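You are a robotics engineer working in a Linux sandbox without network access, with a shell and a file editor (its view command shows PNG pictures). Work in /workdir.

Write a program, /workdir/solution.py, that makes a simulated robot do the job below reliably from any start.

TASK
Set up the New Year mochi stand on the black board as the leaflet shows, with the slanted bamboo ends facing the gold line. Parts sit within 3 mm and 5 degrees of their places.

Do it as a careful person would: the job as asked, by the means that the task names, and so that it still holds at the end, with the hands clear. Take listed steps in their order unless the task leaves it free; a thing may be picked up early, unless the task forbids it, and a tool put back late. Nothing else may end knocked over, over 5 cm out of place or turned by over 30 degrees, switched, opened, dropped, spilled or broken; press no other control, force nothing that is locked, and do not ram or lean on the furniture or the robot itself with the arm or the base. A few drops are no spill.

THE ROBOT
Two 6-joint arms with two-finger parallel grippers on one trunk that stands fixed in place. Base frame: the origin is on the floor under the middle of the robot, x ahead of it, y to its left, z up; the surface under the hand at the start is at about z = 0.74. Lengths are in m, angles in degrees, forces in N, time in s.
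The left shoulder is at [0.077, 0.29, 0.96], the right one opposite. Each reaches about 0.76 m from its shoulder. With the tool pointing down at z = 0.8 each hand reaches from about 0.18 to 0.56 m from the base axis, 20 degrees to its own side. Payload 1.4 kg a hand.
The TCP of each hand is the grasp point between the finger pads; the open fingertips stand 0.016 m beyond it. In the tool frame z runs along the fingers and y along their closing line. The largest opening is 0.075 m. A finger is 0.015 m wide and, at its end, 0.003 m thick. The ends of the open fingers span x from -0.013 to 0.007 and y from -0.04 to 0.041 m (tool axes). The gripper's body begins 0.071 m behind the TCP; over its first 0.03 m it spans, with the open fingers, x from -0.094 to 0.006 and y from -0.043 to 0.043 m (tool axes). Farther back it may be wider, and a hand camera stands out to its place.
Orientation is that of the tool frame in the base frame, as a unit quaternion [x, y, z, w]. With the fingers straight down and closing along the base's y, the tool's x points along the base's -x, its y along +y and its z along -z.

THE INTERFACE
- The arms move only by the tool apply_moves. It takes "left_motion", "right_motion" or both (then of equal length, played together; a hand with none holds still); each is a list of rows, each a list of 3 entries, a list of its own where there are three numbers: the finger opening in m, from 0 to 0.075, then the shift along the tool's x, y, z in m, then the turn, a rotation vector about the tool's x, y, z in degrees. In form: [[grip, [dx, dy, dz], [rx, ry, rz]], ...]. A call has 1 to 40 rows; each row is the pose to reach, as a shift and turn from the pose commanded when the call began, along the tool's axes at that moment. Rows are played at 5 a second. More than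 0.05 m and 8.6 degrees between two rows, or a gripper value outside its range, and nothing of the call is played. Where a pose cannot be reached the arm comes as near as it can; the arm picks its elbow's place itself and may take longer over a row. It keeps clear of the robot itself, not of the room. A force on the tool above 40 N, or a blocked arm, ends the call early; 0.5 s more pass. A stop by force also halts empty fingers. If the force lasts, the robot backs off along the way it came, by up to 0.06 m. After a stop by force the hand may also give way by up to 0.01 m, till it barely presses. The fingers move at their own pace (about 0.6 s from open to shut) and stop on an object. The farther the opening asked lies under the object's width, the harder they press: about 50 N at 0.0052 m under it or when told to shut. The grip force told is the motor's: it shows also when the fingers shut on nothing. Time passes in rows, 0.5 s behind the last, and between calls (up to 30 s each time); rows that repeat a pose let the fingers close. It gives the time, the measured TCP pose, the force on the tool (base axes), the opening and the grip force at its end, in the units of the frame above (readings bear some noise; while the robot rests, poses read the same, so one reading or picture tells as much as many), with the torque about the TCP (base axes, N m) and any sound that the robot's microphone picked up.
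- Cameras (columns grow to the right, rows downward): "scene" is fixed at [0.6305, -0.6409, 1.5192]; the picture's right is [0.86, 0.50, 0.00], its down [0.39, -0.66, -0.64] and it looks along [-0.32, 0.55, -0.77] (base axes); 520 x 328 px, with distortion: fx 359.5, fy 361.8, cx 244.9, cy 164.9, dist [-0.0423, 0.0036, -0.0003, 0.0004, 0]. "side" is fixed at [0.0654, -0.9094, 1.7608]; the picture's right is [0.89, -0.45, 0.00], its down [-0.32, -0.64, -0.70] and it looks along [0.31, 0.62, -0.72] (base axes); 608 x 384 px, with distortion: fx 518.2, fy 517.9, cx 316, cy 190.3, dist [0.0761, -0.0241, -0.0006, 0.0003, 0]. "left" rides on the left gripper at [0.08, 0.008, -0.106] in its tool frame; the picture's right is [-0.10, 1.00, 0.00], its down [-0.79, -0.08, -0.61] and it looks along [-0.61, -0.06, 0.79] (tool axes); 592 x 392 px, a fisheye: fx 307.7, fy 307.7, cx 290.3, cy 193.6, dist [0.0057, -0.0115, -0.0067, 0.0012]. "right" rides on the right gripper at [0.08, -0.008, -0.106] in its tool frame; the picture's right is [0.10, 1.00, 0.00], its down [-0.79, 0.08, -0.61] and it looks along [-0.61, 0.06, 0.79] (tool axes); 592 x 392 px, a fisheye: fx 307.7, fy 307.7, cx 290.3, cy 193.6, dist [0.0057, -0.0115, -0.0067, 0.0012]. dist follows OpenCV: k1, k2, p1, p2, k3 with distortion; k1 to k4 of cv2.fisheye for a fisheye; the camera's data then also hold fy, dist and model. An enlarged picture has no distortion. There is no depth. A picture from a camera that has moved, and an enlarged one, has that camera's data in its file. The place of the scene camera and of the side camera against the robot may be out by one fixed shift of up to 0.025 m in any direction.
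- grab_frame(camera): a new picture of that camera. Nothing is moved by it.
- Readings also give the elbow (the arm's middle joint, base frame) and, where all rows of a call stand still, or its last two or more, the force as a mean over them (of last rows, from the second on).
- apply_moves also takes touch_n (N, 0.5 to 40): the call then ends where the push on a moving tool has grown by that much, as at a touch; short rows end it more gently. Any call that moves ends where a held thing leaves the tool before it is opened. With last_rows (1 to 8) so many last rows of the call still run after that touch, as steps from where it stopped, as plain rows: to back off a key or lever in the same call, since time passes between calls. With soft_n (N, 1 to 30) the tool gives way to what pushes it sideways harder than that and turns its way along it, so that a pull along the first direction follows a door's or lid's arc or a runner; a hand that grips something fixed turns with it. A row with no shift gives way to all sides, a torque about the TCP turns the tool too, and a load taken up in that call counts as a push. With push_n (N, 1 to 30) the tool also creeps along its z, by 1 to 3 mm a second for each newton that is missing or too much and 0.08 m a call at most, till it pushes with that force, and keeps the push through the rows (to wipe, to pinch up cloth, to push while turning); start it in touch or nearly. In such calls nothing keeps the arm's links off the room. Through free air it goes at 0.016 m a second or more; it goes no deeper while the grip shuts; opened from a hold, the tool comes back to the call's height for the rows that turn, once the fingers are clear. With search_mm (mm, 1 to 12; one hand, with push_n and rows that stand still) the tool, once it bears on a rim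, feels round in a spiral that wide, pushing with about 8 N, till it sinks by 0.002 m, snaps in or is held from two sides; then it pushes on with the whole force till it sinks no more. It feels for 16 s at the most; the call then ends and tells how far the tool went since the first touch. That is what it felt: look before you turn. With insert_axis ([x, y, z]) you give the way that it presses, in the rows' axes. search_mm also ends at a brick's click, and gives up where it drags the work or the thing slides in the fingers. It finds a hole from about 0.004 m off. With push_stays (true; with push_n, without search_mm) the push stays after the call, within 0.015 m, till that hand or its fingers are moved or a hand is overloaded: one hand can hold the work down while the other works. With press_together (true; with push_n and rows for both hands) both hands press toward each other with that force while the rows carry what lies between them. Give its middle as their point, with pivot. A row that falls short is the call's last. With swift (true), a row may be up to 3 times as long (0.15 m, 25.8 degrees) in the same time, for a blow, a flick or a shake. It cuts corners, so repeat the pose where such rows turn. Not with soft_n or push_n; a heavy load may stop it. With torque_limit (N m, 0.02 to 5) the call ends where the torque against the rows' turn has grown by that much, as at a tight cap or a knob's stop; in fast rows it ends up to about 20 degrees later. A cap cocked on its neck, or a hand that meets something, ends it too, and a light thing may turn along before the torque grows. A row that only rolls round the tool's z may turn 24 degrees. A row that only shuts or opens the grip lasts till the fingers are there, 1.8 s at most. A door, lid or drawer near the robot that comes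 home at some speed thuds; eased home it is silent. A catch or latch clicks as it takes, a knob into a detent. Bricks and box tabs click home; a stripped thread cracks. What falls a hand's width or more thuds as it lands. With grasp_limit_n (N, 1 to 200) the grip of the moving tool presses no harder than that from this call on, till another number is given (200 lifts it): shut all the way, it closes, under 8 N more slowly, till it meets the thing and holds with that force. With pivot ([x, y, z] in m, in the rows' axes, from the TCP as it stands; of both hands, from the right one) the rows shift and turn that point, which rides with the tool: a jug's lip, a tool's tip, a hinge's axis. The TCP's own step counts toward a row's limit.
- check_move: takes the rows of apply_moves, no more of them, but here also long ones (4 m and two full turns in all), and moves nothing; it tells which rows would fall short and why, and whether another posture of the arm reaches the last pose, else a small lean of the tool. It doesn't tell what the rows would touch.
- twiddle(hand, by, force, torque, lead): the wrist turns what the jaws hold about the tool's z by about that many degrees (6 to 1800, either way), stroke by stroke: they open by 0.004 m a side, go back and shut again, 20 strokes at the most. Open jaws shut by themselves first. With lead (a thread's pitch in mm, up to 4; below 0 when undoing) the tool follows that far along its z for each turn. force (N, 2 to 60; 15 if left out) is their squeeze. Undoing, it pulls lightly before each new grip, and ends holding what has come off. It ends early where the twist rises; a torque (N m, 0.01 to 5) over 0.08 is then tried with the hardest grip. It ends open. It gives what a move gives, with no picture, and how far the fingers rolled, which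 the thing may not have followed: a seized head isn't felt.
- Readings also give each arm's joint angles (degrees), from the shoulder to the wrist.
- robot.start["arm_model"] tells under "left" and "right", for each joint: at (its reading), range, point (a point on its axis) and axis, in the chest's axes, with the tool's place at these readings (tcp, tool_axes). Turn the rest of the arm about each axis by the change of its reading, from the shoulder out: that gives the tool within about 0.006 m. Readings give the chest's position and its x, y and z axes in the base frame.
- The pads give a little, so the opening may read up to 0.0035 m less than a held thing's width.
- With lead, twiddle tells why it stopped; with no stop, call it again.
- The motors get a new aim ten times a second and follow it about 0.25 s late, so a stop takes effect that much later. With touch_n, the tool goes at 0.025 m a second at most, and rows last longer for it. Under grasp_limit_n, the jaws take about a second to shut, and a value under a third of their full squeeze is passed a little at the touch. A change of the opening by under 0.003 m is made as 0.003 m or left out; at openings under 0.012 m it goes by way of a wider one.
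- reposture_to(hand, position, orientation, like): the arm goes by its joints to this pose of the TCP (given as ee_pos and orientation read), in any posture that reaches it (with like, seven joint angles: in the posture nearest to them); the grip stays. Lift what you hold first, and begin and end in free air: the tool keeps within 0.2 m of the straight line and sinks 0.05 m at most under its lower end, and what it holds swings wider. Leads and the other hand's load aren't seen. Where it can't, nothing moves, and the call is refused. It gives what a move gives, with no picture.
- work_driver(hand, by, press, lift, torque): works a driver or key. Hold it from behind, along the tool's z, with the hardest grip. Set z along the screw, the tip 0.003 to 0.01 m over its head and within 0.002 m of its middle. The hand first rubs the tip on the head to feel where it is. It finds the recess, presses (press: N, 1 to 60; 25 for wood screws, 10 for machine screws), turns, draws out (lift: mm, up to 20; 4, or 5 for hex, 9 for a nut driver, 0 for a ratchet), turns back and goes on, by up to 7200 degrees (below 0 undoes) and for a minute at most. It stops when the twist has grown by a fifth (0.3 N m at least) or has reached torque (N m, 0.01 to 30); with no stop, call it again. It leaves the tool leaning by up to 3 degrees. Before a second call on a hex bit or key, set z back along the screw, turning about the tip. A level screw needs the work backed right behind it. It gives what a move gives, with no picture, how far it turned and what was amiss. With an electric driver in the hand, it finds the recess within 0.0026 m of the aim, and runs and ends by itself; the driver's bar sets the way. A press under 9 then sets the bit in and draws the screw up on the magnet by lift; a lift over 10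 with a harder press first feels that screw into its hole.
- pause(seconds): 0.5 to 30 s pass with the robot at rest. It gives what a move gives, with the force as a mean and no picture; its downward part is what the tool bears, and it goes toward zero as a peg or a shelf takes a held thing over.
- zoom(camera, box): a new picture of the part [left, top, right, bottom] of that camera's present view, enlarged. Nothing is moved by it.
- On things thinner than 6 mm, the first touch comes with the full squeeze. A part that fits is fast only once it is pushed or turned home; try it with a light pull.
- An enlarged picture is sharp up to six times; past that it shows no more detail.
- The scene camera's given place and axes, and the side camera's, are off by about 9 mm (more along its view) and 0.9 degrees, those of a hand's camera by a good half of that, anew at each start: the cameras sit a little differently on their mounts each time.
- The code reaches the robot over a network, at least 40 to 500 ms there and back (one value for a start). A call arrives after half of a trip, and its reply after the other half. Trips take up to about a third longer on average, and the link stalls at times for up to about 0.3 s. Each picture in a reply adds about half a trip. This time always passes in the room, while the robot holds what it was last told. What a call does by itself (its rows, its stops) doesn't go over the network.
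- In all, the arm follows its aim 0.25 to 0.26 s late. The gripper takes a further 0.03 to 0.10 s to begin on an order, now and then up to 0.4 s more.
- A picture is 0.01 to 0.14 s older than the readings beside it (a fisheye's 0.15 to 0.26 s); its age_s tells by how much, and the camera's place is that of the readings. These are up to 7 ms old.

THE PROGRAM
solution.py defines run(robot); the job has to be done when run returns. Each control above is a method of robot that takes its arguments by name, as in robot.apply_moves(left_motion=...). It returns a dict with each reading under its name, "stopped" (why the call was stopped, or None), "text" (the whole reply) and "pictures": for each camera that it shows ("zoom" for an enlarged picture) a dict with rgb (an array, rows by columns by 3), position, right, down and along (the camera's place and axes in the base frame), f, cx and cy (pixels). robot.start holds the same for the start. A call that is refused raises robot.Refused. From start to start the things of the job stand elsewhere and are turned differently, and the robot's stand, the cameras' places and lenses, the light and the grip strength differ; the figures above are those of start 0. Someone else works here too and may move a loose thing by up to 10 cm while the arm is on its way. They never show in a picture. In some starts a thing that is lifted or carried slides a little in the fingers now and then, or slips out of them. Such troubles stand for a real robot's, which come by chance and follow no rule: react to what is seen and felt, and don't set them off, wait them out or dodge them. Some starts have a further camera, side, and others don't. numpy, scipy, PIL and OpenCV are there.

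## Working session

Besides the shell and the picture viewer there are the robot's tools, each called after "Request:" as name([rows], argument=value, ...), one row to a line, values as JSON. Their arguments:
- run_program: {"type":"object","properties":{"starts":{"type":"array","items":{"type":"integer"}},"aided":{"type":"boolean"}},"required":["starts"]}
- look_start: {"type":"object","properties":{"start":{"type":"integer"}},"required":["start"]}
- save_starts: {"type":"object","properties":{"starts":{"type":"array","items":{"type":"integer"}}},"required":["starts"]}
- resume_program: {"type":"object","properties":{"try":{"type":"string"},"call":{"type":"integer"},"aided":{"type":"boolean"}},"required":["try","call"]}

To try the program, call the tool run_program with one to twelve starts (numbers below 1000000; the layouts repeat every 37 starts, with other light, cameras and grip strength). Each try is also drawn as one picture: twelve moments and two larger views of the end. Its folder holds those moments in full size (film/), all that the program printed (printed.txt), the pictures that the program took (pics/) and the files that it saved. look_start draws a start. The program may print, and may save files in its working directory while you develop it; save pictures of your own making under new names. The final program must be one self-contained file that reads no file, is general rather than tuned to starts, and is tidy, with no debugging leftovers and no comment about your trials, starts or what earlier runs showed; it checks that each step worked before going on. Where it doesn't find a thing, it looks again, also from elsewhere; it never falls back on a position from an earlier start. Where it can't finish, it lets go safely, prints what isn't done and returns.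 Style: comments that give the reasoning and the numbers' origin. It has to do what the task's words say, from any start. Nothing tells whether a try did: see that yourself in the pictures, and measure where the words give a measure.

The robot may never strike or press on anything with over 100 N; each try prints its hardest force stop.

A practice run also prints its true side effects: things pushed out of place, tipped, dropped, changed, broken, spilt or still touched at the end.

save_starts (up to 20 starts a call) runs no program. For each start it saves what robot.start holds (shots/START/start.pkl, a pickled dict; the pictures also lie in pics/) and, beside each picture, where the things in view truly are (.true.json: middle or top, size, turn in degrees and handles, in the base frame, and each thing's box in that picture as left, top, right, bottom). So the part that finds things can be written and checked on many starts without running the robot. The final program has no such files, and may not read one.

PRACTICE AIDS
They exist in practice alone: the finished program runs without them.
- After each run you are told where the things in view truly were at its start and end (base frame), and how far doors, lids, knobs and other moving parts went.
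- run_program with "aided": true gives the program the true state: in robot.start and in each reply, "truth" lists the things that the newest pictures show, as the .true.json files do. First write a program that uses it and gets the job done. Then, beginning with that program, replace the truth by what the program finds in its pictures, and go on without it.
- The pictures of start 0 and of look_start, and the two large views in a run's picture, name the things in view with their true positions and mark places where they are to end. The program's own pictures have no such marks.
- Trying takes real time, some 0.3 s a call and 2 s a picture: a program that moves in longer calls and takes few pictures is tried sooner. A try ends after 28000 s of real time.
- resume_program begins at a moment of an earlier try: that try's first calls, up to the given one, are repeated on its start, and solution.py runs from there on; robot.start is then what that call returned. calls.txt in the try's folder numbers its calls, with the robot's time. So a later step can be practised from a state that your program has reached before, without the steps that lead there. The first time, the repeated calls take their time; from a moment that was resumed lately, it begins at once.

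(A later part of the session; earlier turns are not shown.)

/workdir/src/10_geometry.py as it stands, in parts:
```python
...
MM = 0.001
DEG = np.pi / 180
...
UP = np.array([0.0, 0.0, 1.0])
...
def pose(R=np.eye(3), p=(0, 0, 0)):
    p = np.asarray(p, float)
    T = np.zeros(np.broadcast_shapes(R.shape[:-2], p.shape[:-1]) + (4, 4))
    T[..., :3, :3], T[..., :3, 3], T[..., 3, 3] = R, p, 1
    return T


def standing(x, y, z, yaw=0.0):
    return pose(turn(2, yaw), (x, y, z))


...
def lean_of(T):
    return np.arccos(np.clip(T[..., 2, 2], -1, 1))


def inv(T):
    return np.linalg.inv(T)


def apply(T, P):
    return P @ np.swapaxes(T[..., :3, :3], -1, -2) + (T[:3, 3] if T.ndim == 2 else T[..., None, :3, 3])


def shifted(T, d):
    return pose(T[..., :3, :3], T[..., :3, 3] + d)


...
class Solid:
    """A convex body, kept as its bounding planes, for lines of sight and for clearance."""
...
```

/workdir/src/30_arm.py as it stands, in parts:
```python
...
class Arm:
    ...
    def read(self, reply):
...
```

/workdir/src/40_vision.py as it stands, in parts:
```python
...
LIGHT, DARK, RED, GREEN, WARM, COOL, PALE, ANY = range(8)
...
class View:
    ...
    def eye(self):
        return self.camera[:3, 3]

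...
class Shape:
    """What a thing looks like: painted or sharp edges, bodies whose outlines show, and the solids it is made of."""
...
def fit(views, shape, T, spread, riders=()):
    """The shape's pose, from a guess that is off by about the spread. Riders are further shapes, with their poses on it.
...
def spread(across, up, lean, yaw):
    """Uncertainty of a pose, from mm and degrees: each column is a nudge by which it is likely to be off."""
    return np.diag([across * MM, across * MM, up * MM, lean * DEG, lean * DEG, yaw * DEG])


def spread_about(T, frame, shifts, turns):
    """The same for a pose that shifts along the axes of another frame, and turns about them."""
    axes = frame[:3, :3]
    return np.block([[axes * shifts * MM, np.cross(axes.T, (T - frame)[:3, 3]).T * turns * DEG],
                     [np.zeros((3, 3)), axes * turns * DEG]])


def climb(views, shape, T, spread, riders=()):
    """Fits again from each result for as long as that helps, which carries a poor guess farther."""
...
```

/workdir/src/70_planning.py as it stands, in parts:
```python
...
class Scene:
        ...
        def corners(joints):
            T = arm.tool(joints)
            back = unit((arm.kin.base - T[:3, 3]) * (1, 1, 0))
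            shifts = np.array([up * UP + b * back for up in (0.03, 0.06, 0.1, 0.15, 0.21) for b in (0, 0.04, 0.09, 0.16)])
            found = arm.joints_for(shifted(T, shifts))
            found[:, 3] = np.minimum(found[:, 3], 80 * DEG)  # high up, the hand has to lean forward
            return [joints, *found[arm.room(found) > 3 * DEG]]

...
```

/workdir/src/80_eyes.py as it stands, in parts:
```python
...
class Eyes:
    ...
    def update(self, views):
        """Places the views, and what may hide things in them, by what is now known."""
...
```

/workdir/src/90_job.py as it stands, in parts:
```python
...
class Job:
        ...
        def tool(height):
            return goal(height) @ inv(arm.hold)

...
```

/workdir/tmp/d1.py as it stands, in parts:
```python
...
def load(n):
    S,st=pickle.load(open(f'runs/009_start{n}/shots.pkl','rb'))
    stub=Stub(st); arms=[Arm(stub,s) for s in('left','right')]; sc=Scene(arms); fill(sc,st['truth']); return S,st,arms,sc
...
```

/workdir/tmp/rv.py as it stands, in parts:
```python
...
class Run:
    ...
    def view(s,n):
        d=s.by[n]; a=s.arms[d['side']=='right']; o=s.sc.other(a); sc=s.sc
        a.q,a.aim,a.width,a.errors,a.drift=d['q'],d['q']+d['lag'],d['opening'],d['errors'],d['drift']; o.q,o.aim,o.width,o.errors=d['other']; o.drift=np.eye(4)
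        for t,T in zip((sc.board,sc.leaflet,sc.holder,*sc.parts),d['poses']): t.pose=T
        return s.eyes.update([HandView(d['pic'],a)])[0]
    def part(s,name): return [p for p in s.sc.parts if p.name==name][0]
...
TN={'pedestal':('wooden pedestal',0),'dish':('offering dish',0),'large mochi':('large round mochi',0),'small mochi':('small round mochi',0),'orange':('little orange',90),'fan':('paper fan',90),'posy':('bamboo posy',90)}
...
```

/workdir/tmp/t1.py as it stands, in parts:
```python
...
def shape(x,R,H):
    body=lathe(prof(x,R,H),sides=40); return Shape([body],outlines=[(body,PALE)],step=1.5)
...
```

```bash
cd /workdir && export PYTHONPATH=$PYTHONPATH:/workdir/tmp && cat > tmp/n8.py <<'E'
# in-hand measurements of round parts
from rv import *
import re
def sq(shape,direction,ratio,kind):
    body=Solid(shape.corners@(np.eye(3)-(1-ratio)*np.outer(direction,direction))); return Shape([body],outlines=[(body,kind)],step=1.5)
def run_one(R,n,part,hold0,kind):
    v=R.view(n); tool=v.tool(); T0=tool@hold0; part.pose=T0; shape=part.free_shape
    if 'mochi' in part.name:
        part.shape=shape=sq(shape,inv(hold0)[:3,1],(v.opening+2*MM)/np.ptp(part.box[:,0]),ANY if 'any' in kind else PALE)
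    R.eyes.update([v])
    y=tool[:3,1]; pads=pose(np.c_[np.cross(y,UP),y,UP],apply(tool,np.array([0,0,.008])))
    if kind=='old': S=spread(2,3,1 if part.turns>4 else 3,3)
    else: S=spread_about(T0,pads,(1.2,.5,2.5),(4,3,1 if part.turns>4 else 3) if 'tip' in kind else (1.5,1.5,1 if part.turns>4 else 3))
    drops=(0,8,16) if 'fine' not in kind else (0,4,8,12)
    fits=[climb([v],shape,shifted(T0,-d*MM*UP),S) for d in drops]
    f=fit([v],shape,max(fits,key=sureness).pose,S/2); seen=f.pose
    middle,expected=apply(seen,part.middle),apply(T0,part.middle); sight=middle-v.eye
    seen=shifted(seen,sight*((expected-middle)[:2]@sight[:2])/(sight[:2]@sight[:2]))
    if 'centre' in kind: seen=shifted(seen,-y*((apply(seen,part.middle)-tool[:3,3])@y))
    part.shape=part.free_shape
    B=[t for w in R.V for t in w['truth'] or [] if t['name']=='lacquer board'][0]; G=R.sc.board.pose@inv(standing(B['centre'][0]-.006,B['centre'][1],.762))
    t=[t for t in R.by[n]['truth'] if t['name']==TN[part.name][0]][0]
    e=(apply(seen,part.middle)-apply(G,np.array(t['centre'])))@pads[:3,:3]/MM
    return np.r_[e,f.quality,lean_of(seen)/DEG,t['tilt']]
kinds=['old','new','new tip','new tip any','new tip fine','new tip fine centre']
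out=[]
for run in sys.argv[1:]:
    R=Run(run); L=open(f'runs/{run}/log.txt').read().split('\n'); held=False
    for i,l in enumerate(L):
        if '  grip' in l: held=' 0.0 ->' in l; hold0=None
        m=re.match(r'  measure (large mochi|small mochi|orange) @(\d+)',l)
        if m and held and 'board True' in L[i-1] and R.by[int(m[2])]['hold'] is not None:
            n=int(m[2]); hold0=R.by[n]['hold'] if hold0 is None else hold0
            out.append((run,n,m[1],[run_one(R,n,R.part(m[1]),hold0,k) for k in kinds]))
pickle.dump((kinds,out),open(f'tmp/n8_{sys.argv[1]}.pkl','wb'))
E
(python3 tmp/n8.py 021_start0 021_start2 021_start4 021_start3 017_start16 & python3 tmp/n8.py 021_start5 020_start1 020_start16 020_start18 021_start18; wait); cat > tmp/n8b.py <<'E'
import pickle,glob,numpy as np,collections
np.set_printoptions(precision=2,suppress=True,linewidth=200)
O=[]
for f in glob.glob('/workdir/tmp/n8_*.pkl'):
    kinds,o=pickle.load(open(f,'rb')); O+=o
for k in('large mochi','small mochi','orange'):
    v=np.array([o[3] for o in O if o[2]==k]); print(k,len(v))
    for i,kind in enumerate(kinds): print('   ',kind.ljust(24),'med',np.median(v[:,i,:4],0),'rms',np.sqrt((v[:,i,:3]**2).mean(0)),'q<.5',(v[:,i,3]<.5).sum(),'lean err %.1f'%np.sqrt(((v[:,i,4]-v[:,i,5])**2).mean()))
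for o in O:
    if np.abs(o[3][-2][:3]).max()>2.5 or o[3][-2][3]<.6: print(o[:3],o[3][0],o[3][-2])
E
python3 tmp/n8b.py
```

```text
large mochi 47
    old                      med [-0.03  0.31  1.96  0.93] rms [1.15 0.74 2.28] q<.5 1 lean err 2.9
    new                      med [-0.03  0.26  1.88  0.91] rms [1.17 0.64 2.34] q<.5 0 lean err 2.3
    new tip                  med [-0.03  0.25  1.97  0.92] rms [1.18 0.46 2.24] q<.5 0 lean err 1.7
    new tip any              med [-0.03  0.21  2.06  0.91] rms [1.18 0.46 2.27] q<.5 0 lean err 1.9
    new tip fine             med [-0.03  0.25  1.97  0.92] rms [1.18 0.46 2.24] q<.5 0 lean err 1.7
    new tip fine centre      med [-0.03  0.09  1.96  0.92] rms [1.18 0.58 2.23] q<.5 0 lean err 1.7
small mochi 16
    old                      med [-0.07  0.01  2.27  0.97] rms [1.08 0.65 2.39] q<.5 0 lean err 0.7
    new                      med [-0.07 -0.03  2.28  0.96] rms [1.08 0.65 2.39] q<.5 0 lean err 0.6
    new tip                  med [-0.07 -0.03  2.27  0.96] rms [1.08 0.65 2.39] q<.5 0 lean err 0.8
    new tip any              med [-0.07 -0.03  2.27  0.96] rms [1.08 0.64 2.39] q<.5 0 lean err 0.7
    new tip fine             med [-0.07 -0.03  2.27  0.96] rms [1.08 0.65 2.4 ] q<.5 0 lean err 0.6
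    new tip fine centre      med [-0.07 -0.3   2.27  0.96] rms [1.08 0.75 2.39] q<.5 0 lean err 0.6
orange 13
    old                      med [0.15 0.08 1.61 0.89] rms [0.6  0.58 1.7 ] q<.5 0 lean err 1.0
    new                      med [0.15 0.1  1.65 0.87] rms [0.6  0.59 1.69] q<.5 0 lean err 0.7
    new tip                  med [0.15 0.08 1.63 0.88] rms [0.6  0.59 1.66] q<.5 0 lean err 0.9
    new tip any              med [0.15 0.08 1.63 0.88] rms [0.6  0.59 1.66] q<.5 0 lean err 0.9
    new tip fine             med [0.15 0.08 1.65 0.88] rms [0.6  0.59 1.66] q<.5 0 lean err 0.9
    new tip fine centre      med [ 0.15 -0.49  1.65  0.88] rms [0.6  0.73 1.66] q<.5 0 lean err 0.9
('021_start0', 120, 'orange') [0.33 0.07 2.66 0.98 0.99 0.  ] [0.34 0.04 2.62 0.98 1.07 0.  ]
('021_start4', 116, 'large mochi') [ 0.18 -0.39  2.53  0.96  0.99  1.  ] [ 0.18 -0.41  2.52  0.97  1.15  1.  ]
('021_start4', 193, 'small mochi') [-1.14 -1.06  3.45  0.97  1.71  3.  ] [-1.14 -1.06  3.48  0.97  2.55  3.  ]
('021_start3', 92, 'large mochi') [-0.37 -0.47  3.49  0.72  3.14 13.  ] [-0.44  0.45  3.69  0.73 11.52 13.  ]
('017_start16', 127, 'small mochi') [ 0.3  -0.72  3.15  0.98  1.43  1.  ] [ 0.3  -0.72  3.15  0.98  1.43  1.  ]
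('017_start16', 130, 'small mochi') [ 0.05 -1.17  2.68  0.96  0.33  1.  ] [ 0.05 -1.17  2.69  0.96  0.05  1.  ]
('021_start5', 123, 'small mochi') [-1.95  0.43  2.5   0.87  1.63  1.  ] [-1.95  0.39  2.51  0.86  1.71  1.  ]
('021_start5', 126, 'small mochi') [-2.02  0.05  2.86  0.88  0.92  1.  ] [-2.02  0.    2.87  0.94  0.74  1.  ]
('020_start18', 158, 'small mochi') [-2.4   1.11  3.67  0.98  0.31  1.  ] [-2.41  1.07  3.7   0.96  0.84  1.  ]
('021_start18', 163, 'large mochi') [-1.15  0.38  2.49  0.97  2.12  5.  ] [-1.23 -0.2   2.59  0.92  8.01  5.  ]
('021_start18', 185, 'large mochi') [-3.07  0.85  4.24  0.93  2.79  2.  ] [-3.12  0.55  4.29  0.93  3.11  2.  ]
('021_start18', 188, 'large mochi') [-2.76  0.62  3.57  0.86  2.75  2.  ] [-2.82  0.21  3.65  0.87  4.26  2.  ]
('021_start18', 191, 'large mochi') [-2.98  1.17  3.99  0.86  1.82  2.  ] [-3.04  0.77  4.11  0.84  1.56  2.  ]
('021_start18', 195, 'large mochi') [-3.01  0.24  3.37  0.9   1.29  1.  ] [-3.06 -0.1   3.46  0.91  2.42  1.  ]
('021_start18', 198, 'large mochi') [-3.36  0.82  3.64  0.97  1.32  1.  ] [-3.41  0.5   3.73  0.97  2.91  1.  ]
```

```bash
cd /workdir && wc -l src/*.py exp/hook.py && cat src/10_geometry.py src/20_kinematics.py src/30_arm.py
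```

```text
  176 src/10_geometry.py
   75 src/20_kinematics.py
  194 src/30_arm.py
  262 src/40_vision.py
  238 src/50_shapes.py
   44 src/60_calibration.py
  282 src/70_planning.py
  141 src/80_eyes.py
  369 src/90_job.py
   90 exp/hook.py
 1871 total
import collections
import itertools

import cv2
import numpy as np
from scipy.spatial import ConvexHull
from scipy.spatial.transform import Rotation

MM = 0.001
DEG = np.pi / 180
TABLE_Z = 0.74
UP = np.array([0.0, 0.0, 1.0])
FAR = 0.04  # distances beyond this don't matter


class Trouble(Exception):
    """A step did not work; the text says what was seen or felt."""


class Lost(Trouble):
    def __init__(self, part, how):
        super().__init__(f"the {part.name} {how}")
        self.part = part


# ---------------------------------------------------------------- poses and solids

def unit(v):
    return v / np.maximum(np.linalg.norm(v, axis=-1, keepdims=True), 1e-12)


def wrap(angle, period=2 * np.pi):
    return (angle + period / 2) % period - period / 2


def rotm(v):
    return Rotation.from_rotvec(v).as_matrix()


def rotv(R):
    return Rotation.from_matrix(R).as_rotvec()


def turn(axis, angle):
    """Rotation about base axis 0, 1 or 2; the angle may be an array."""
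    angle = np.asarray(angle, float)
    R = np.zeros(angle.shape + (3, 3))
    i, j = (axis + 1) % 3, (axis + 2) % 3
    R[..., axis, axis] = 1
    R[..., i, i] = R[..., j, j] = np.cos(angle)
    R[..., j, i] = np.sin(angle)
    R[..., i, j] = -R[..., j, i]
    return R


def pose(R=np.eye(3), p=(0, 0, 0)):
    p = np.asarray(p, float)
    T = np.zeros(np.broadcast_shapes(R.shape[:-2], p.shape[:-1]) + (4, 4))
    T[..., :3, :3], T[..., :3, 3], T[..., 3, 3] = R, p, 1
    return T


def standing(x, y, z, yaw=0.0):
    return pose(turn(2, yaw), (x, y, z))


def yaw_of(T):
    return np.arctan2(T[..., 1, 0] - T[..., 0, 1], T[..., 0, 0] + T[..., 1, 1])


def lean_of(T):
    return np.arccos(np.clip(T[..., 2, 2], -1, 1))


def inv(T):
    return np.linalg.inv(T)


def apply(T, P):
    return P @ np.swapaxes(T[..., :3, :3], -1, -2) + (T[:3, 3] if T.ndim == 2 else T[..., None, :3, 3])


def shifted(T, d):
    return pose(T[..., :3, :3], T[..., :3, 3] + d)


def nudged(T, d):
    """T moved by d[:3] and turned about its own origin by d[3:], both in the outer frame's axes."""
    return pose(rotm(d[..., 3:]) @ T[..., :3, :3], T[..., :3, 3] + d[..., :3])


def offset(A, B):
    """The nudge that takes pose B to pose A."""
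    R = A[..., :3, :3] @ np.swapaxes(B[..., :3, :3], -1, -2)
    v = rotv(R.reshape(-1, 3, 3)).reshape(R.shape[:-1])
    return np.concatenate([A[..., :3, 3] - B[..., :3, 3], v], -1)


def near(A, B, mm, degrees):
    d = offset(A, B)
    return np.linalg.norm(d[:3]) < mm * MM and np.linalg.norm(d[3:]) < degrees * DEG


class Solid:
    """A convex body, kept as its bounding planes, for lines of sight and for clearance."""

    def __init__(self, points):
        hull = ConvexHull(np.asarray(points, float))
        self.points, self.faces = hull.points, hull.simplices
        self.face_planes, self.neighbours = hull.equations, hull.neighbors
        self.planes = hull.equations[np.unique(hull.equations.round(5), axis=0, return_index=True)[1]]
        self.low, self.high = self.points.min(0), self.points.max(0)

    def distance(self, P):
        """A lower bound of the distance to the body, negative inside."""
        beyond = np.linalg.norm(np.maximum(np.maximum(self.low - P, P - self.high), 0), axis=-1)
        planes = (P @ self.planes[:, :3].T + self.planes[:, 3]).max(-1)
        return np.where(beyond > 0, np.maximum(planes, beyond), planes)

    def hides(self, eye, P, grow):
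        """Which sight lines from eye to P pass through the body, grown by that much."""
        middle, radius = (self.low + self.high) / 2 - eye, np.linalg.norm(self.high - self.low) / 2 + 2 * abs(grow)
        hidden = (unit(P - eye) @ middle) ** 2 > middle @ middle - radius ** 2  # only lines through its bounding ball can
        if hidden.any():
            a = self.planes[:, :3] @ eye + self.planes[:, 3] - grow
            b = (P[hidden] - eye) @ self.planes[:, :3].T
            t = -a / np.where(np.abs(b) < 1e-12, 1e-12, b)
            hidden[hidden] = np.where(b <= -1e-12, t, 0).max(1, initial=0) < np.where(b > -1e-12, t, 1).min(1, initial=1)
        return hidden

    def outline(self, eye):
        """The edges between faces that turn toward the eye and faces that don't: ends and outward directions."""
        front = self.face_planes[:, :3] @ eye + self.face_planes[:, 3] > 0
        face, corner = np.nonzero(front[:, None] & ~front[self.neighbours])
        outward = unit(self.face_planes[face, :3] + self.face_planes[self.neighbours[face, corner], :3])
        return self.points[self.faces[face, (corner + 1) % 3]], self.points[self.faces[face, (corner + 2) % 3]], outward

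    def surface(self, step):
        """Points spread over the surface, about one step apart."""
        found = []
        for a, b, c in self.points[self.faces]:
            n = int(np.ceil(max(np.linalg.norm(a - b), np.linalg.norm(b - c), np.linalg.norm(a - c)) / step * 1.5))
            i, j = np.triu_indices(n + 1)
            found.append((np.outer(i, a) + np.outer(j - i, b) + np.outer(n - j, c)) / n)
        found = np.vstack(found)
        keep = np.unique(np.floor(found / step), axis=0, return_index=True)[1]
        return np.vstack([self.points[np.unique(self.faces)], found[keep]])


def cuboid(x, y, z):
    """A box from its three spans in mm."""
    return Solid(MM * np.array([(a, b, c) for a in x for b in y for c in z]))


def lathe(profile, centre=(0, 0), sides=12):
    """A round body about an upright axis, from (radius, height) pairs in mm."""
    angles = np.arange(sides) * 2 * np.pi / sides
    return Solid(MM * np.array([(centre[0] + r * np.cos(a), centre[1] + r * np.sin(a), z)
                                for r, z in profile for a in angles]))


def distances(points, needs, bodies):
    """For stacks of points that each need some room: the least distance to the table and to each body."""
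    x, y, z = (np.ascontiguousarray(c).ravel() for c in np.moveaxis(points, -1, 0))
    needs, count = np.broadcast_to(needs, points.shape[:-1]).ravel(), points.shape[-2]
    found = np.full((len(x) // count, len(bodies) + 1), FAR)
    found[:, 0] = np.minimum((z - TABLE_Z - needs).reshape(-1, count).min(1), FAR)
    for column, (T, solids) in enumerate(bodies, 1):
        corners = apply(T, np.vstack([solid.points for solid in solids]))
        low, high = corners.min(0) - FAR - needs.max(), corners.max(0) + FAR + needs.max()
        near = np.nonzero((y > low[1]) & (y < high[1]) & (z < high[2]) & (x > low[0]) & (x < high[0]))[0]
        local = apply(inv(T), np.c_[x[near], y[near], z[near]])
        for solid in solids:
            close = np.all(np.maximum(solid.low - local, local - solid.high) < (FAR + needs[near])[:, None], 1)
            np.minimum.at(found[:, column], near[close] // count, solid.distance(local[close]) - needs[near[close]])
    return found.reshape(points.shape[:-2] + (-1,))

# ---------------------------------------------------------------- the arm's kinematics and its errors

# Link lengths, worked out from robot.start["arm_model"].
SHOULDER_OUT, UPPER_ARM, FOREARM, WRIST_DROP = 0.020, 0.264, np.array([0.245, 0, 0.060]), 0.074
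WRIST_TO_TCP = np.array([0.044, 0, 0.1663])
JOINTS = [0, 1, 3, 4, 5, 6]  # the third of the seven readings is a dummy
FINGERS_DOWN = np.diag([-1.0, 1.0, -1.0])


class Kinematics:
    """Closed-form kinematics of one arm; every method takes stacks of joint vectors or poses."""

    def __init__(self, start, side):
        model = start["arm_model"][side]
        self.sign = 1 if side == "right" else -1
        self.base = np.array([*model["point"][0][:2], model["point"][1][2] + start["chest position"][2]])
        self.low, self.high = np.array(model["range"])[JOINTS].T * DEG

    def links(self, q):
        """The tool's pose, a point on each joint's axis, and the axes."""
        q1, q2, q3, q4, q5, q6 = np.moveaxis(q, -1, 0)
        plane = turn(2, self.sign * q1)
        pitched = plane @ turn(1, q2 + q3 + q4 - np.pi)
        shoulder = self.base + SHOULDER_OUT * plane[..., 0]
        elbow = shoulder + UPPER_ARM * (plane @ turn(1, q2))[..., 2]
        wrist = elbow + plane @ turn(1, q2 + q3 - np.pi / 2) @ FOREARM
        hand = wrist - WRIST_DROP * pitched[..., 2]
        R = pitched @ turn(0, self.sign * (np.pi / 2 - q5)) @ turn(2, -self.sign * q6) @ FINGERS_DOWN
        points = np.stack([shoulder * 0 + self.base, shoulder, elbow, wrist, hand, hand], -2)
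        axes = np.stack([self.sign * plane[..., 2], plane[..., 1], plane[..., 1], plane[..., 1],
                         -self.sign * pitched[..., 0], self.sign * R[..., 2]], -2)
        return pose(R, hand + R @ WRIST_TO_TCP), points, axes

    def forward(self, q):
        return self.links(q)[0]

    def jacobian(self, q, point):
        _, points, axes = self.links(q)
        return np.vstack([np.cross(axes, point - points).T, axes.T])

    def inverse(self, T):
        """Joint angles, elbow up; beyond reach the arm comes out straight, outside its range."""
        R = T[..., :3, :3]
        hand = T[..., :3, 3] - R @ WRIST_TO_TCP - self.base
        swing = np.arctan2(hand[..., 1], hand[..., 0])
        L = turn(2, -swing) @ R @ FINGERS_DOWN
        pitch = np.arctan2(L[..., 0, 2], L[..., 2, 2])
        side = -np.arcsin(np.clip(L[..., 1, 2], -1, 1))
        roll = np.arctan2(L[..., 1, 0], L[..., 1, 1])
        out = np.hypot(hand[..., 0], hand[..., 1]) - SHOULDER_OUT + WRIST_DROP * np.sin(pitch)
        high = hand[..., 2] + WRIST_DROP * np.cos(pitch)
        fore = np.linalg.norm(FOREARM)
        bend = np.arccos(np.clip((out ** 2 + high ** 2 - UPPER_ARM ** 2 - fore ** 2) / (2 * UPPER_ARM * fore), -1, 1))
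        q2 = np.arctan2(out, high) - np.arctan2(fore * np.sin(bend), UPPER_ARM + fore * np.cos(bend))
        q3 = bend + np.arctan2(FOREARM[2], FOREARM[0])
        q3 = np.where(bend > 0, q3, -1.0)
        return np.stack([self.sign * swing, q2, q3, pitch + np.pi - q2 - q3,
                         np.pi / 2 - self.sign * side, -self.sign * roll], -1)

    def room(self, q):
        """Least angle left to a joint's end, or to the straight elbow (14 degrees), where the arm is singular."""
        return np.minimum(np.minimum(q - self.low, self.high - q).min(-1), q[..., 2] - 20 * DEG)

    def weight_torque(self, q):
        """Torque of gravity at each joint, from rough link masses in kg; only its trend matters."""
        T, points, axes = self.links(q)
        middles = [(points[..., i, :] + points[..., i + 1, :]) / 2 for i in (1, 2, 3)]
        masses = zip((1.5, 1.0, 0.45, 0.4, 0.8), middles + [points[..., 5, :], T[..., :3, :] @ [-0.038, 0, -0.1, 1]])
        torque = np.zeros(np.shape(q))
        for n, (mass, centre) in enumerate(masses, 2):
            arms = centre[..., None, :] - points[..., :n, :]
            torque[..., :n] += (np.cross(arms, -9.81 * mass * UP) * axes[..., :n, :]).sum(-1)
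        return torque



# The arm's errors, with what is known of them beforehand (mean, spread). They were identified by
# watching the board from many postures. The offsets and the camera's seat change at every start.
OFFSET, GIVE, BACKLASH, SEAT, STAND = (slice(n, n + 6) for n in range(0, 30, 6))
ERROR_MEAN = np.r_[np.zeros(6),
                   np.array([0, -0.04, -0.015, -0.19, -0.3, -0.12]) * DEG,   # per N m on the joint
                   np.array([-0.19, -0.05, 0, 0, -0.07, -0.06]) * DEG,
                   np.zeros(6),
                   np.array([0, 0, 0, 0, -1.0 * DEG, 0])]
ERROR_SPREAD = np.r_[np.array([0.5, 0.6, 0.6, 2.5, 2.5, 2.5]) * DEG,
                     np.array([0.02, 0.02, 0.02, 0.1, 0.1, 0.1]) * DEG,
                     np.full(6, 0.07 * DEG),
                     [5 * MM] * 3, [0.5 * DEG] * 3,
                     [2 * MM] * 3, [0.3 * DEG] * 3]
STIFFNESS = np.array([80.0, 80, 80, 10, 10, 10])  # N m per radian of lag, from the force readings
OPEN = 0.075


def camera_seat(sign):
    """The hand camera in the tool frame, as the task gives it; columns: right, down, along."""
    axes = np.array([[0.0978 * sign, -0.7867, -0.6096], [0.9952, 0.0775 * sign, 0.0596 * sign], [0, -0.6125, 0.7905]])
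    return pose(Rotation.from_matrix(axes).as_matrix(), (0.08, -0.008 * sign, -0.106))


class Arm:
    """Moves one arm in true joint angles, making up for its friction and for the errors of its readings."""

    def __init__(self, robot, side):
        self.robot, self.side = robot, side
        self.kin = Kinematics(robot.start, side)
        self.errors = ERROR_MEAN.copy()
        self.drift = np.eye(4)  # what the calibration leaves over in the present posture, as a look at the board tells
        self.grip = OPEN
        self.load, self.hold, self.span = None, None, None  # a held part, its pose in the tool frame, its width there
        self.read(robot.start)
        self.aim, self.way, self.astray = self.q.copy(), np.zeros(6), True

    def read(self, reply):
        side = self.side
        self.reported = pose(Rotation.from_quat(reply[side + "_orientation"]).as_matrix(), reply[side + "_ee_pos"])
        self.width, self.squeeze = reply[side + "_gripper_width"], reply[side + "_grasp_force"]
        # Joint readings are rounded to 0.1 degrees; the tool's place, read to 0.1 mm, refines them.
        q = np.array(reply[side + "_joint angles"])[JOINTS] * DEG
        weight = 1 / np.array([1e-4] * 3 + [6e-4] * 3)
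        J = np.vstack([self.kin.jacobian(q, self.reported[:3, 3]) * weight[:, None], np.eye(6) / 5e-4])
        miss = np.r_[offset(self.reported, self.kin.forward(q)) * weight, np.zeros(6)]
        self.q = q + np.linalg.lstsq(J, miss, rcond=None)[0]

    # The error model. Errors may be a stack, for the calibration's derivatives.

    def slack(self, q, lag, errors):
        """True minus read joint angles: the gears give, and take up their play, with the torque they carry."""
        torque = STIFFNESS * lag - self.kin.weight_torque(q)
        return (errors[..., OFFSET] + errors[..., GIVE] * torque
                + errors[..., BACKLASH] * np.tanh(torque / (0.002 * STIFFNESS)))

    def stand(self, errors):
        return nudged(pose(p=self.kin.base), errors[..., STAND]) @ pose(p=-self.kin.base)

    def seat(self, errors=None):
        return nudged(camera_seat(self.kin.sign), (self.errors if errors is None else errors)[..., SEAT])

    def joints(self):
        return self.q + self.slack(self.q, self.aim - self.q, self.errors)

    def tool(self, joints=None):
        return self.drift @ self.stand(self.errors) @ self.kin.forward(self.joints() if joints is None else joints)

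    def joints_for(self, T):
        return self.kin.inverse(inv(self.drift @ self.stand(self.errors)) @ T)

    def room(self, joints):
        return self.kin.room(joints - self.errors[OFFSET])

    def lag(self, q, way):
        """How far a joint that turns this way comes to rest behind its aim; measured, about 0.25 degrees scatter."""
        load = np.abs(self.kin.weight_torque(q))
        band = np.array([0.48, 0.4, 0.9, 0.55, 0.52, 0.8]) + np.array([0, 0.12, 0, 0.5, 2.6, 0]) * load
        return (np.array([0, -0.32, -0.1, -0.2, 0, 0]) + way * band) * DEG

    def aim_for(self, joints, way):
        lag = self.lag(joints, way)
        return joints - self.slack(joints, lag, self.errors) + lag

    # Motion

    def reposture(self, T):
        """A move to an absolute pose, after which the aim is known again."""
        self.aim = self.aim_for(self.joints_for(T), 0)
        T = self.kin.forward(self.aim)
        self.read(self.robot.reposture_to(hand=self.side, position=T[:3, 3].tolist(),
                                          orientation=Rotation.from_matrix(T[:3, :3]).as_quat().tolist(),
                                          like=np.insert(self.aim / DEG, 2, 0).tolist()))
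        self.way, self.astray = np.zeros(6), False

    def play(self, aims, **options):
        """Sends joint aims as rows, split to keep within a row's limits. Returns why it was stopped, if it was."""
        rows = [self.aim]
        for aim in aims:
            step = offset(self.kin.forward(aim), self.kin.forward(rows[-1]))
            parts = int(max(np.linalg.norm(step[:3]) / 0.046, np.linalg.norm(step[3:]) / (8 * DEG))) + 1
            rows += list(np.linspace(rows[-1], aim, parts + 1)[1:])
        for first in range(1, len(rows), 40):
            steps = inv(self.kin.forward(self.aim)) @ self.kin.forward(np.array(rows[first:first + 40]))
            motion = [[float(self.grip), T[:3, 3].tolist(), (rotv(T[:3, :3]) / DEG).tolist()] for T in steps]
            reply = self.robot.apply_moves(**{self.side + "_motion": motion}, **options)
            self.read(reply)
            self.aim = rows[first:first + 40][-1]
            stopped = reply["stopped"] or ("short by" in reply["text"] and "a row fell short")
            if stopped:
                self.aim, self.way, self.astray = self.q.copy(), np.zeros(6), "now the measured one" not in stopped
                return stopped
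        return None

    def follow(self, path, rest=0):
        """Runs through true joint angles, each aim led by the lag; a joint with nothing to do is left alone."""
        if self.room(np.asarray(path)).min() < -3 * DEG:
            raise Trouble("the way leads out of the arm's reach")
        at, aim, aims = self.joints(), self.aim, []
        start, way = at, self.way
        surplus = aim - self.aim_for(at, way)  # the friction here beyond the model; it fades within a few degrees
        for goal in path:
            turns = np.abs(goal - at) > 0.04 * DEG
            surplus = np.where(turns & (np.sign(goal - at) != way), 0, surplus)
            way, at = np.where(turns, np.sign(goal - at), way), np.where(turns, goal, at)
            aim = np.where(turns, self.aim_for(goal, way) + surplus * np.exp(-np.abs(at - start) / (3 * DEG)), aim)
            aims.append(np.clip(aim, self.kin.low + 0.1 * DEG, self.kin.high - 0.1 * DEG))
        self.way = way
        return self.play(aims + aims[-1:] * rest)

    def travel(self, corners, speed, rest=3):
        """Goes through joint angles, from the first, easing in and out."""
        gone = np.r_[0, np.cumsum(np.abs(np.diff(corners, axis=0) * (1, 1, 1, 0.7, 0.7, 0.7)).max(1))]
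        along = gone[-1] * eased(int(gone[-1] / speed * 5) + 2)
        return self.follow(np.array([np.interp(along, gone, angles) for angles in np.transpose(corners)]).T, rest)

    def straight(self, A, B, speed):
        """Joint angles along the straight way from A to B, five a second. A stretched arm turns its joints
        far for a short way; a joint's turn counts as the arc of a 0.2 m lever."""
        step = offset(B, A)
        length = max(np.linalg.norm(step[:3]), 0.2 * np.abs(self.joints_for(B) - self.joints_for(A)).max())
        return self.joints_for(nudged(A, eased(int(length / speed * 5) + 2)[:, None] * step))

    def line(self, T, speed):
        return self.follow(self.straight(self.tool(), T, speed), rest=2)

    def stir(self, T):
        """Two shrinking level circles round T: a part that has caught on its mouth's ledge finds the way in."""
        left = np.linspace(1, 0, 17)[:, None]
        circles = 2.5 * MM * np.sqrt(left) * turn(2, 4 * np.pi * left[:, 0])[:, 0]
        return self.follow(self.joints_for(shifted(T, circles)), rest=2)

    def nudge(self, goal, point, tolerance):
        """One small correction of the tool, judged at a point of it. Every joint that moves adds its scatter,
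        twice as much if it has to reverse, so the set of joints that promises the least error is taken."""
        at, tool = self.joints(), self.tool()
        miss = offset(goal @ pose(p=point), tool @ pose(p=point)) / tolerance
        J = self.kin.jacobian(at, apply(self.kin.forward(at), point)) / tolerance[:, None]
        best, least = None, np.inf
        for chosen in itertools.product((0, 1), repeat=6):
            if any(chosen):
                step = np.linalg.lstsq(J * chosen, miss, rcond=None)[0]
                scatter = chosen * np.where(np.sign(step) == self.way, 0.12, 0.24) * DEG * (1, 1.5, 1.5, 1, 1, 1)
                cost = np.sum((miss - J @ step) ** 2) + np.sum((J * scatter) ** 2)
                if cost < least:
                    best, least = step, cost
        return self.follow([at + best], rest=3)

    def settle(self, goal, point, tolerance, tries=6):
        """Corrects until the point is within the tolerances (three shifts, three turns) of its goal."""
        for _ in range(tries):
            if np.all(np.abs(offset(goal @ pose(p=point), self.tool() @ pose(p=point))) < tolerance):
                break
            self.nudge(goal, point, tolerance)

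    def approach(self, T):
        """A straight move whose last 25 mm are slow: that lands within a millimetre, where a fast one overshoots by two."""
        start = self.tool()
        slow = nudged(T, offset(start, T) * min(1, 0.025 / np.linalg.norm(start[:3, 3] - T[:3, 3])))
        return self.follow(np.vstack([self.straight(start, slow, 0.06), self.straight(slow, T, 0.012)]), rest=2)

    def feels_load(self):
        """Empty fingers shut all the way; the thinnest part reads 2.2 mm."""
        return self.width > 1.2 * MM

    def set_grip(self, opening, rows=2, **options):
        self.grip = opening
        return self.play([self.aim] * rows, **options)


def eased(rows):
    share = np.linspace(0, 1, rows + 1)[1:]
    return (share + share ** 2 * (3 - 2 * share)) / 2
```

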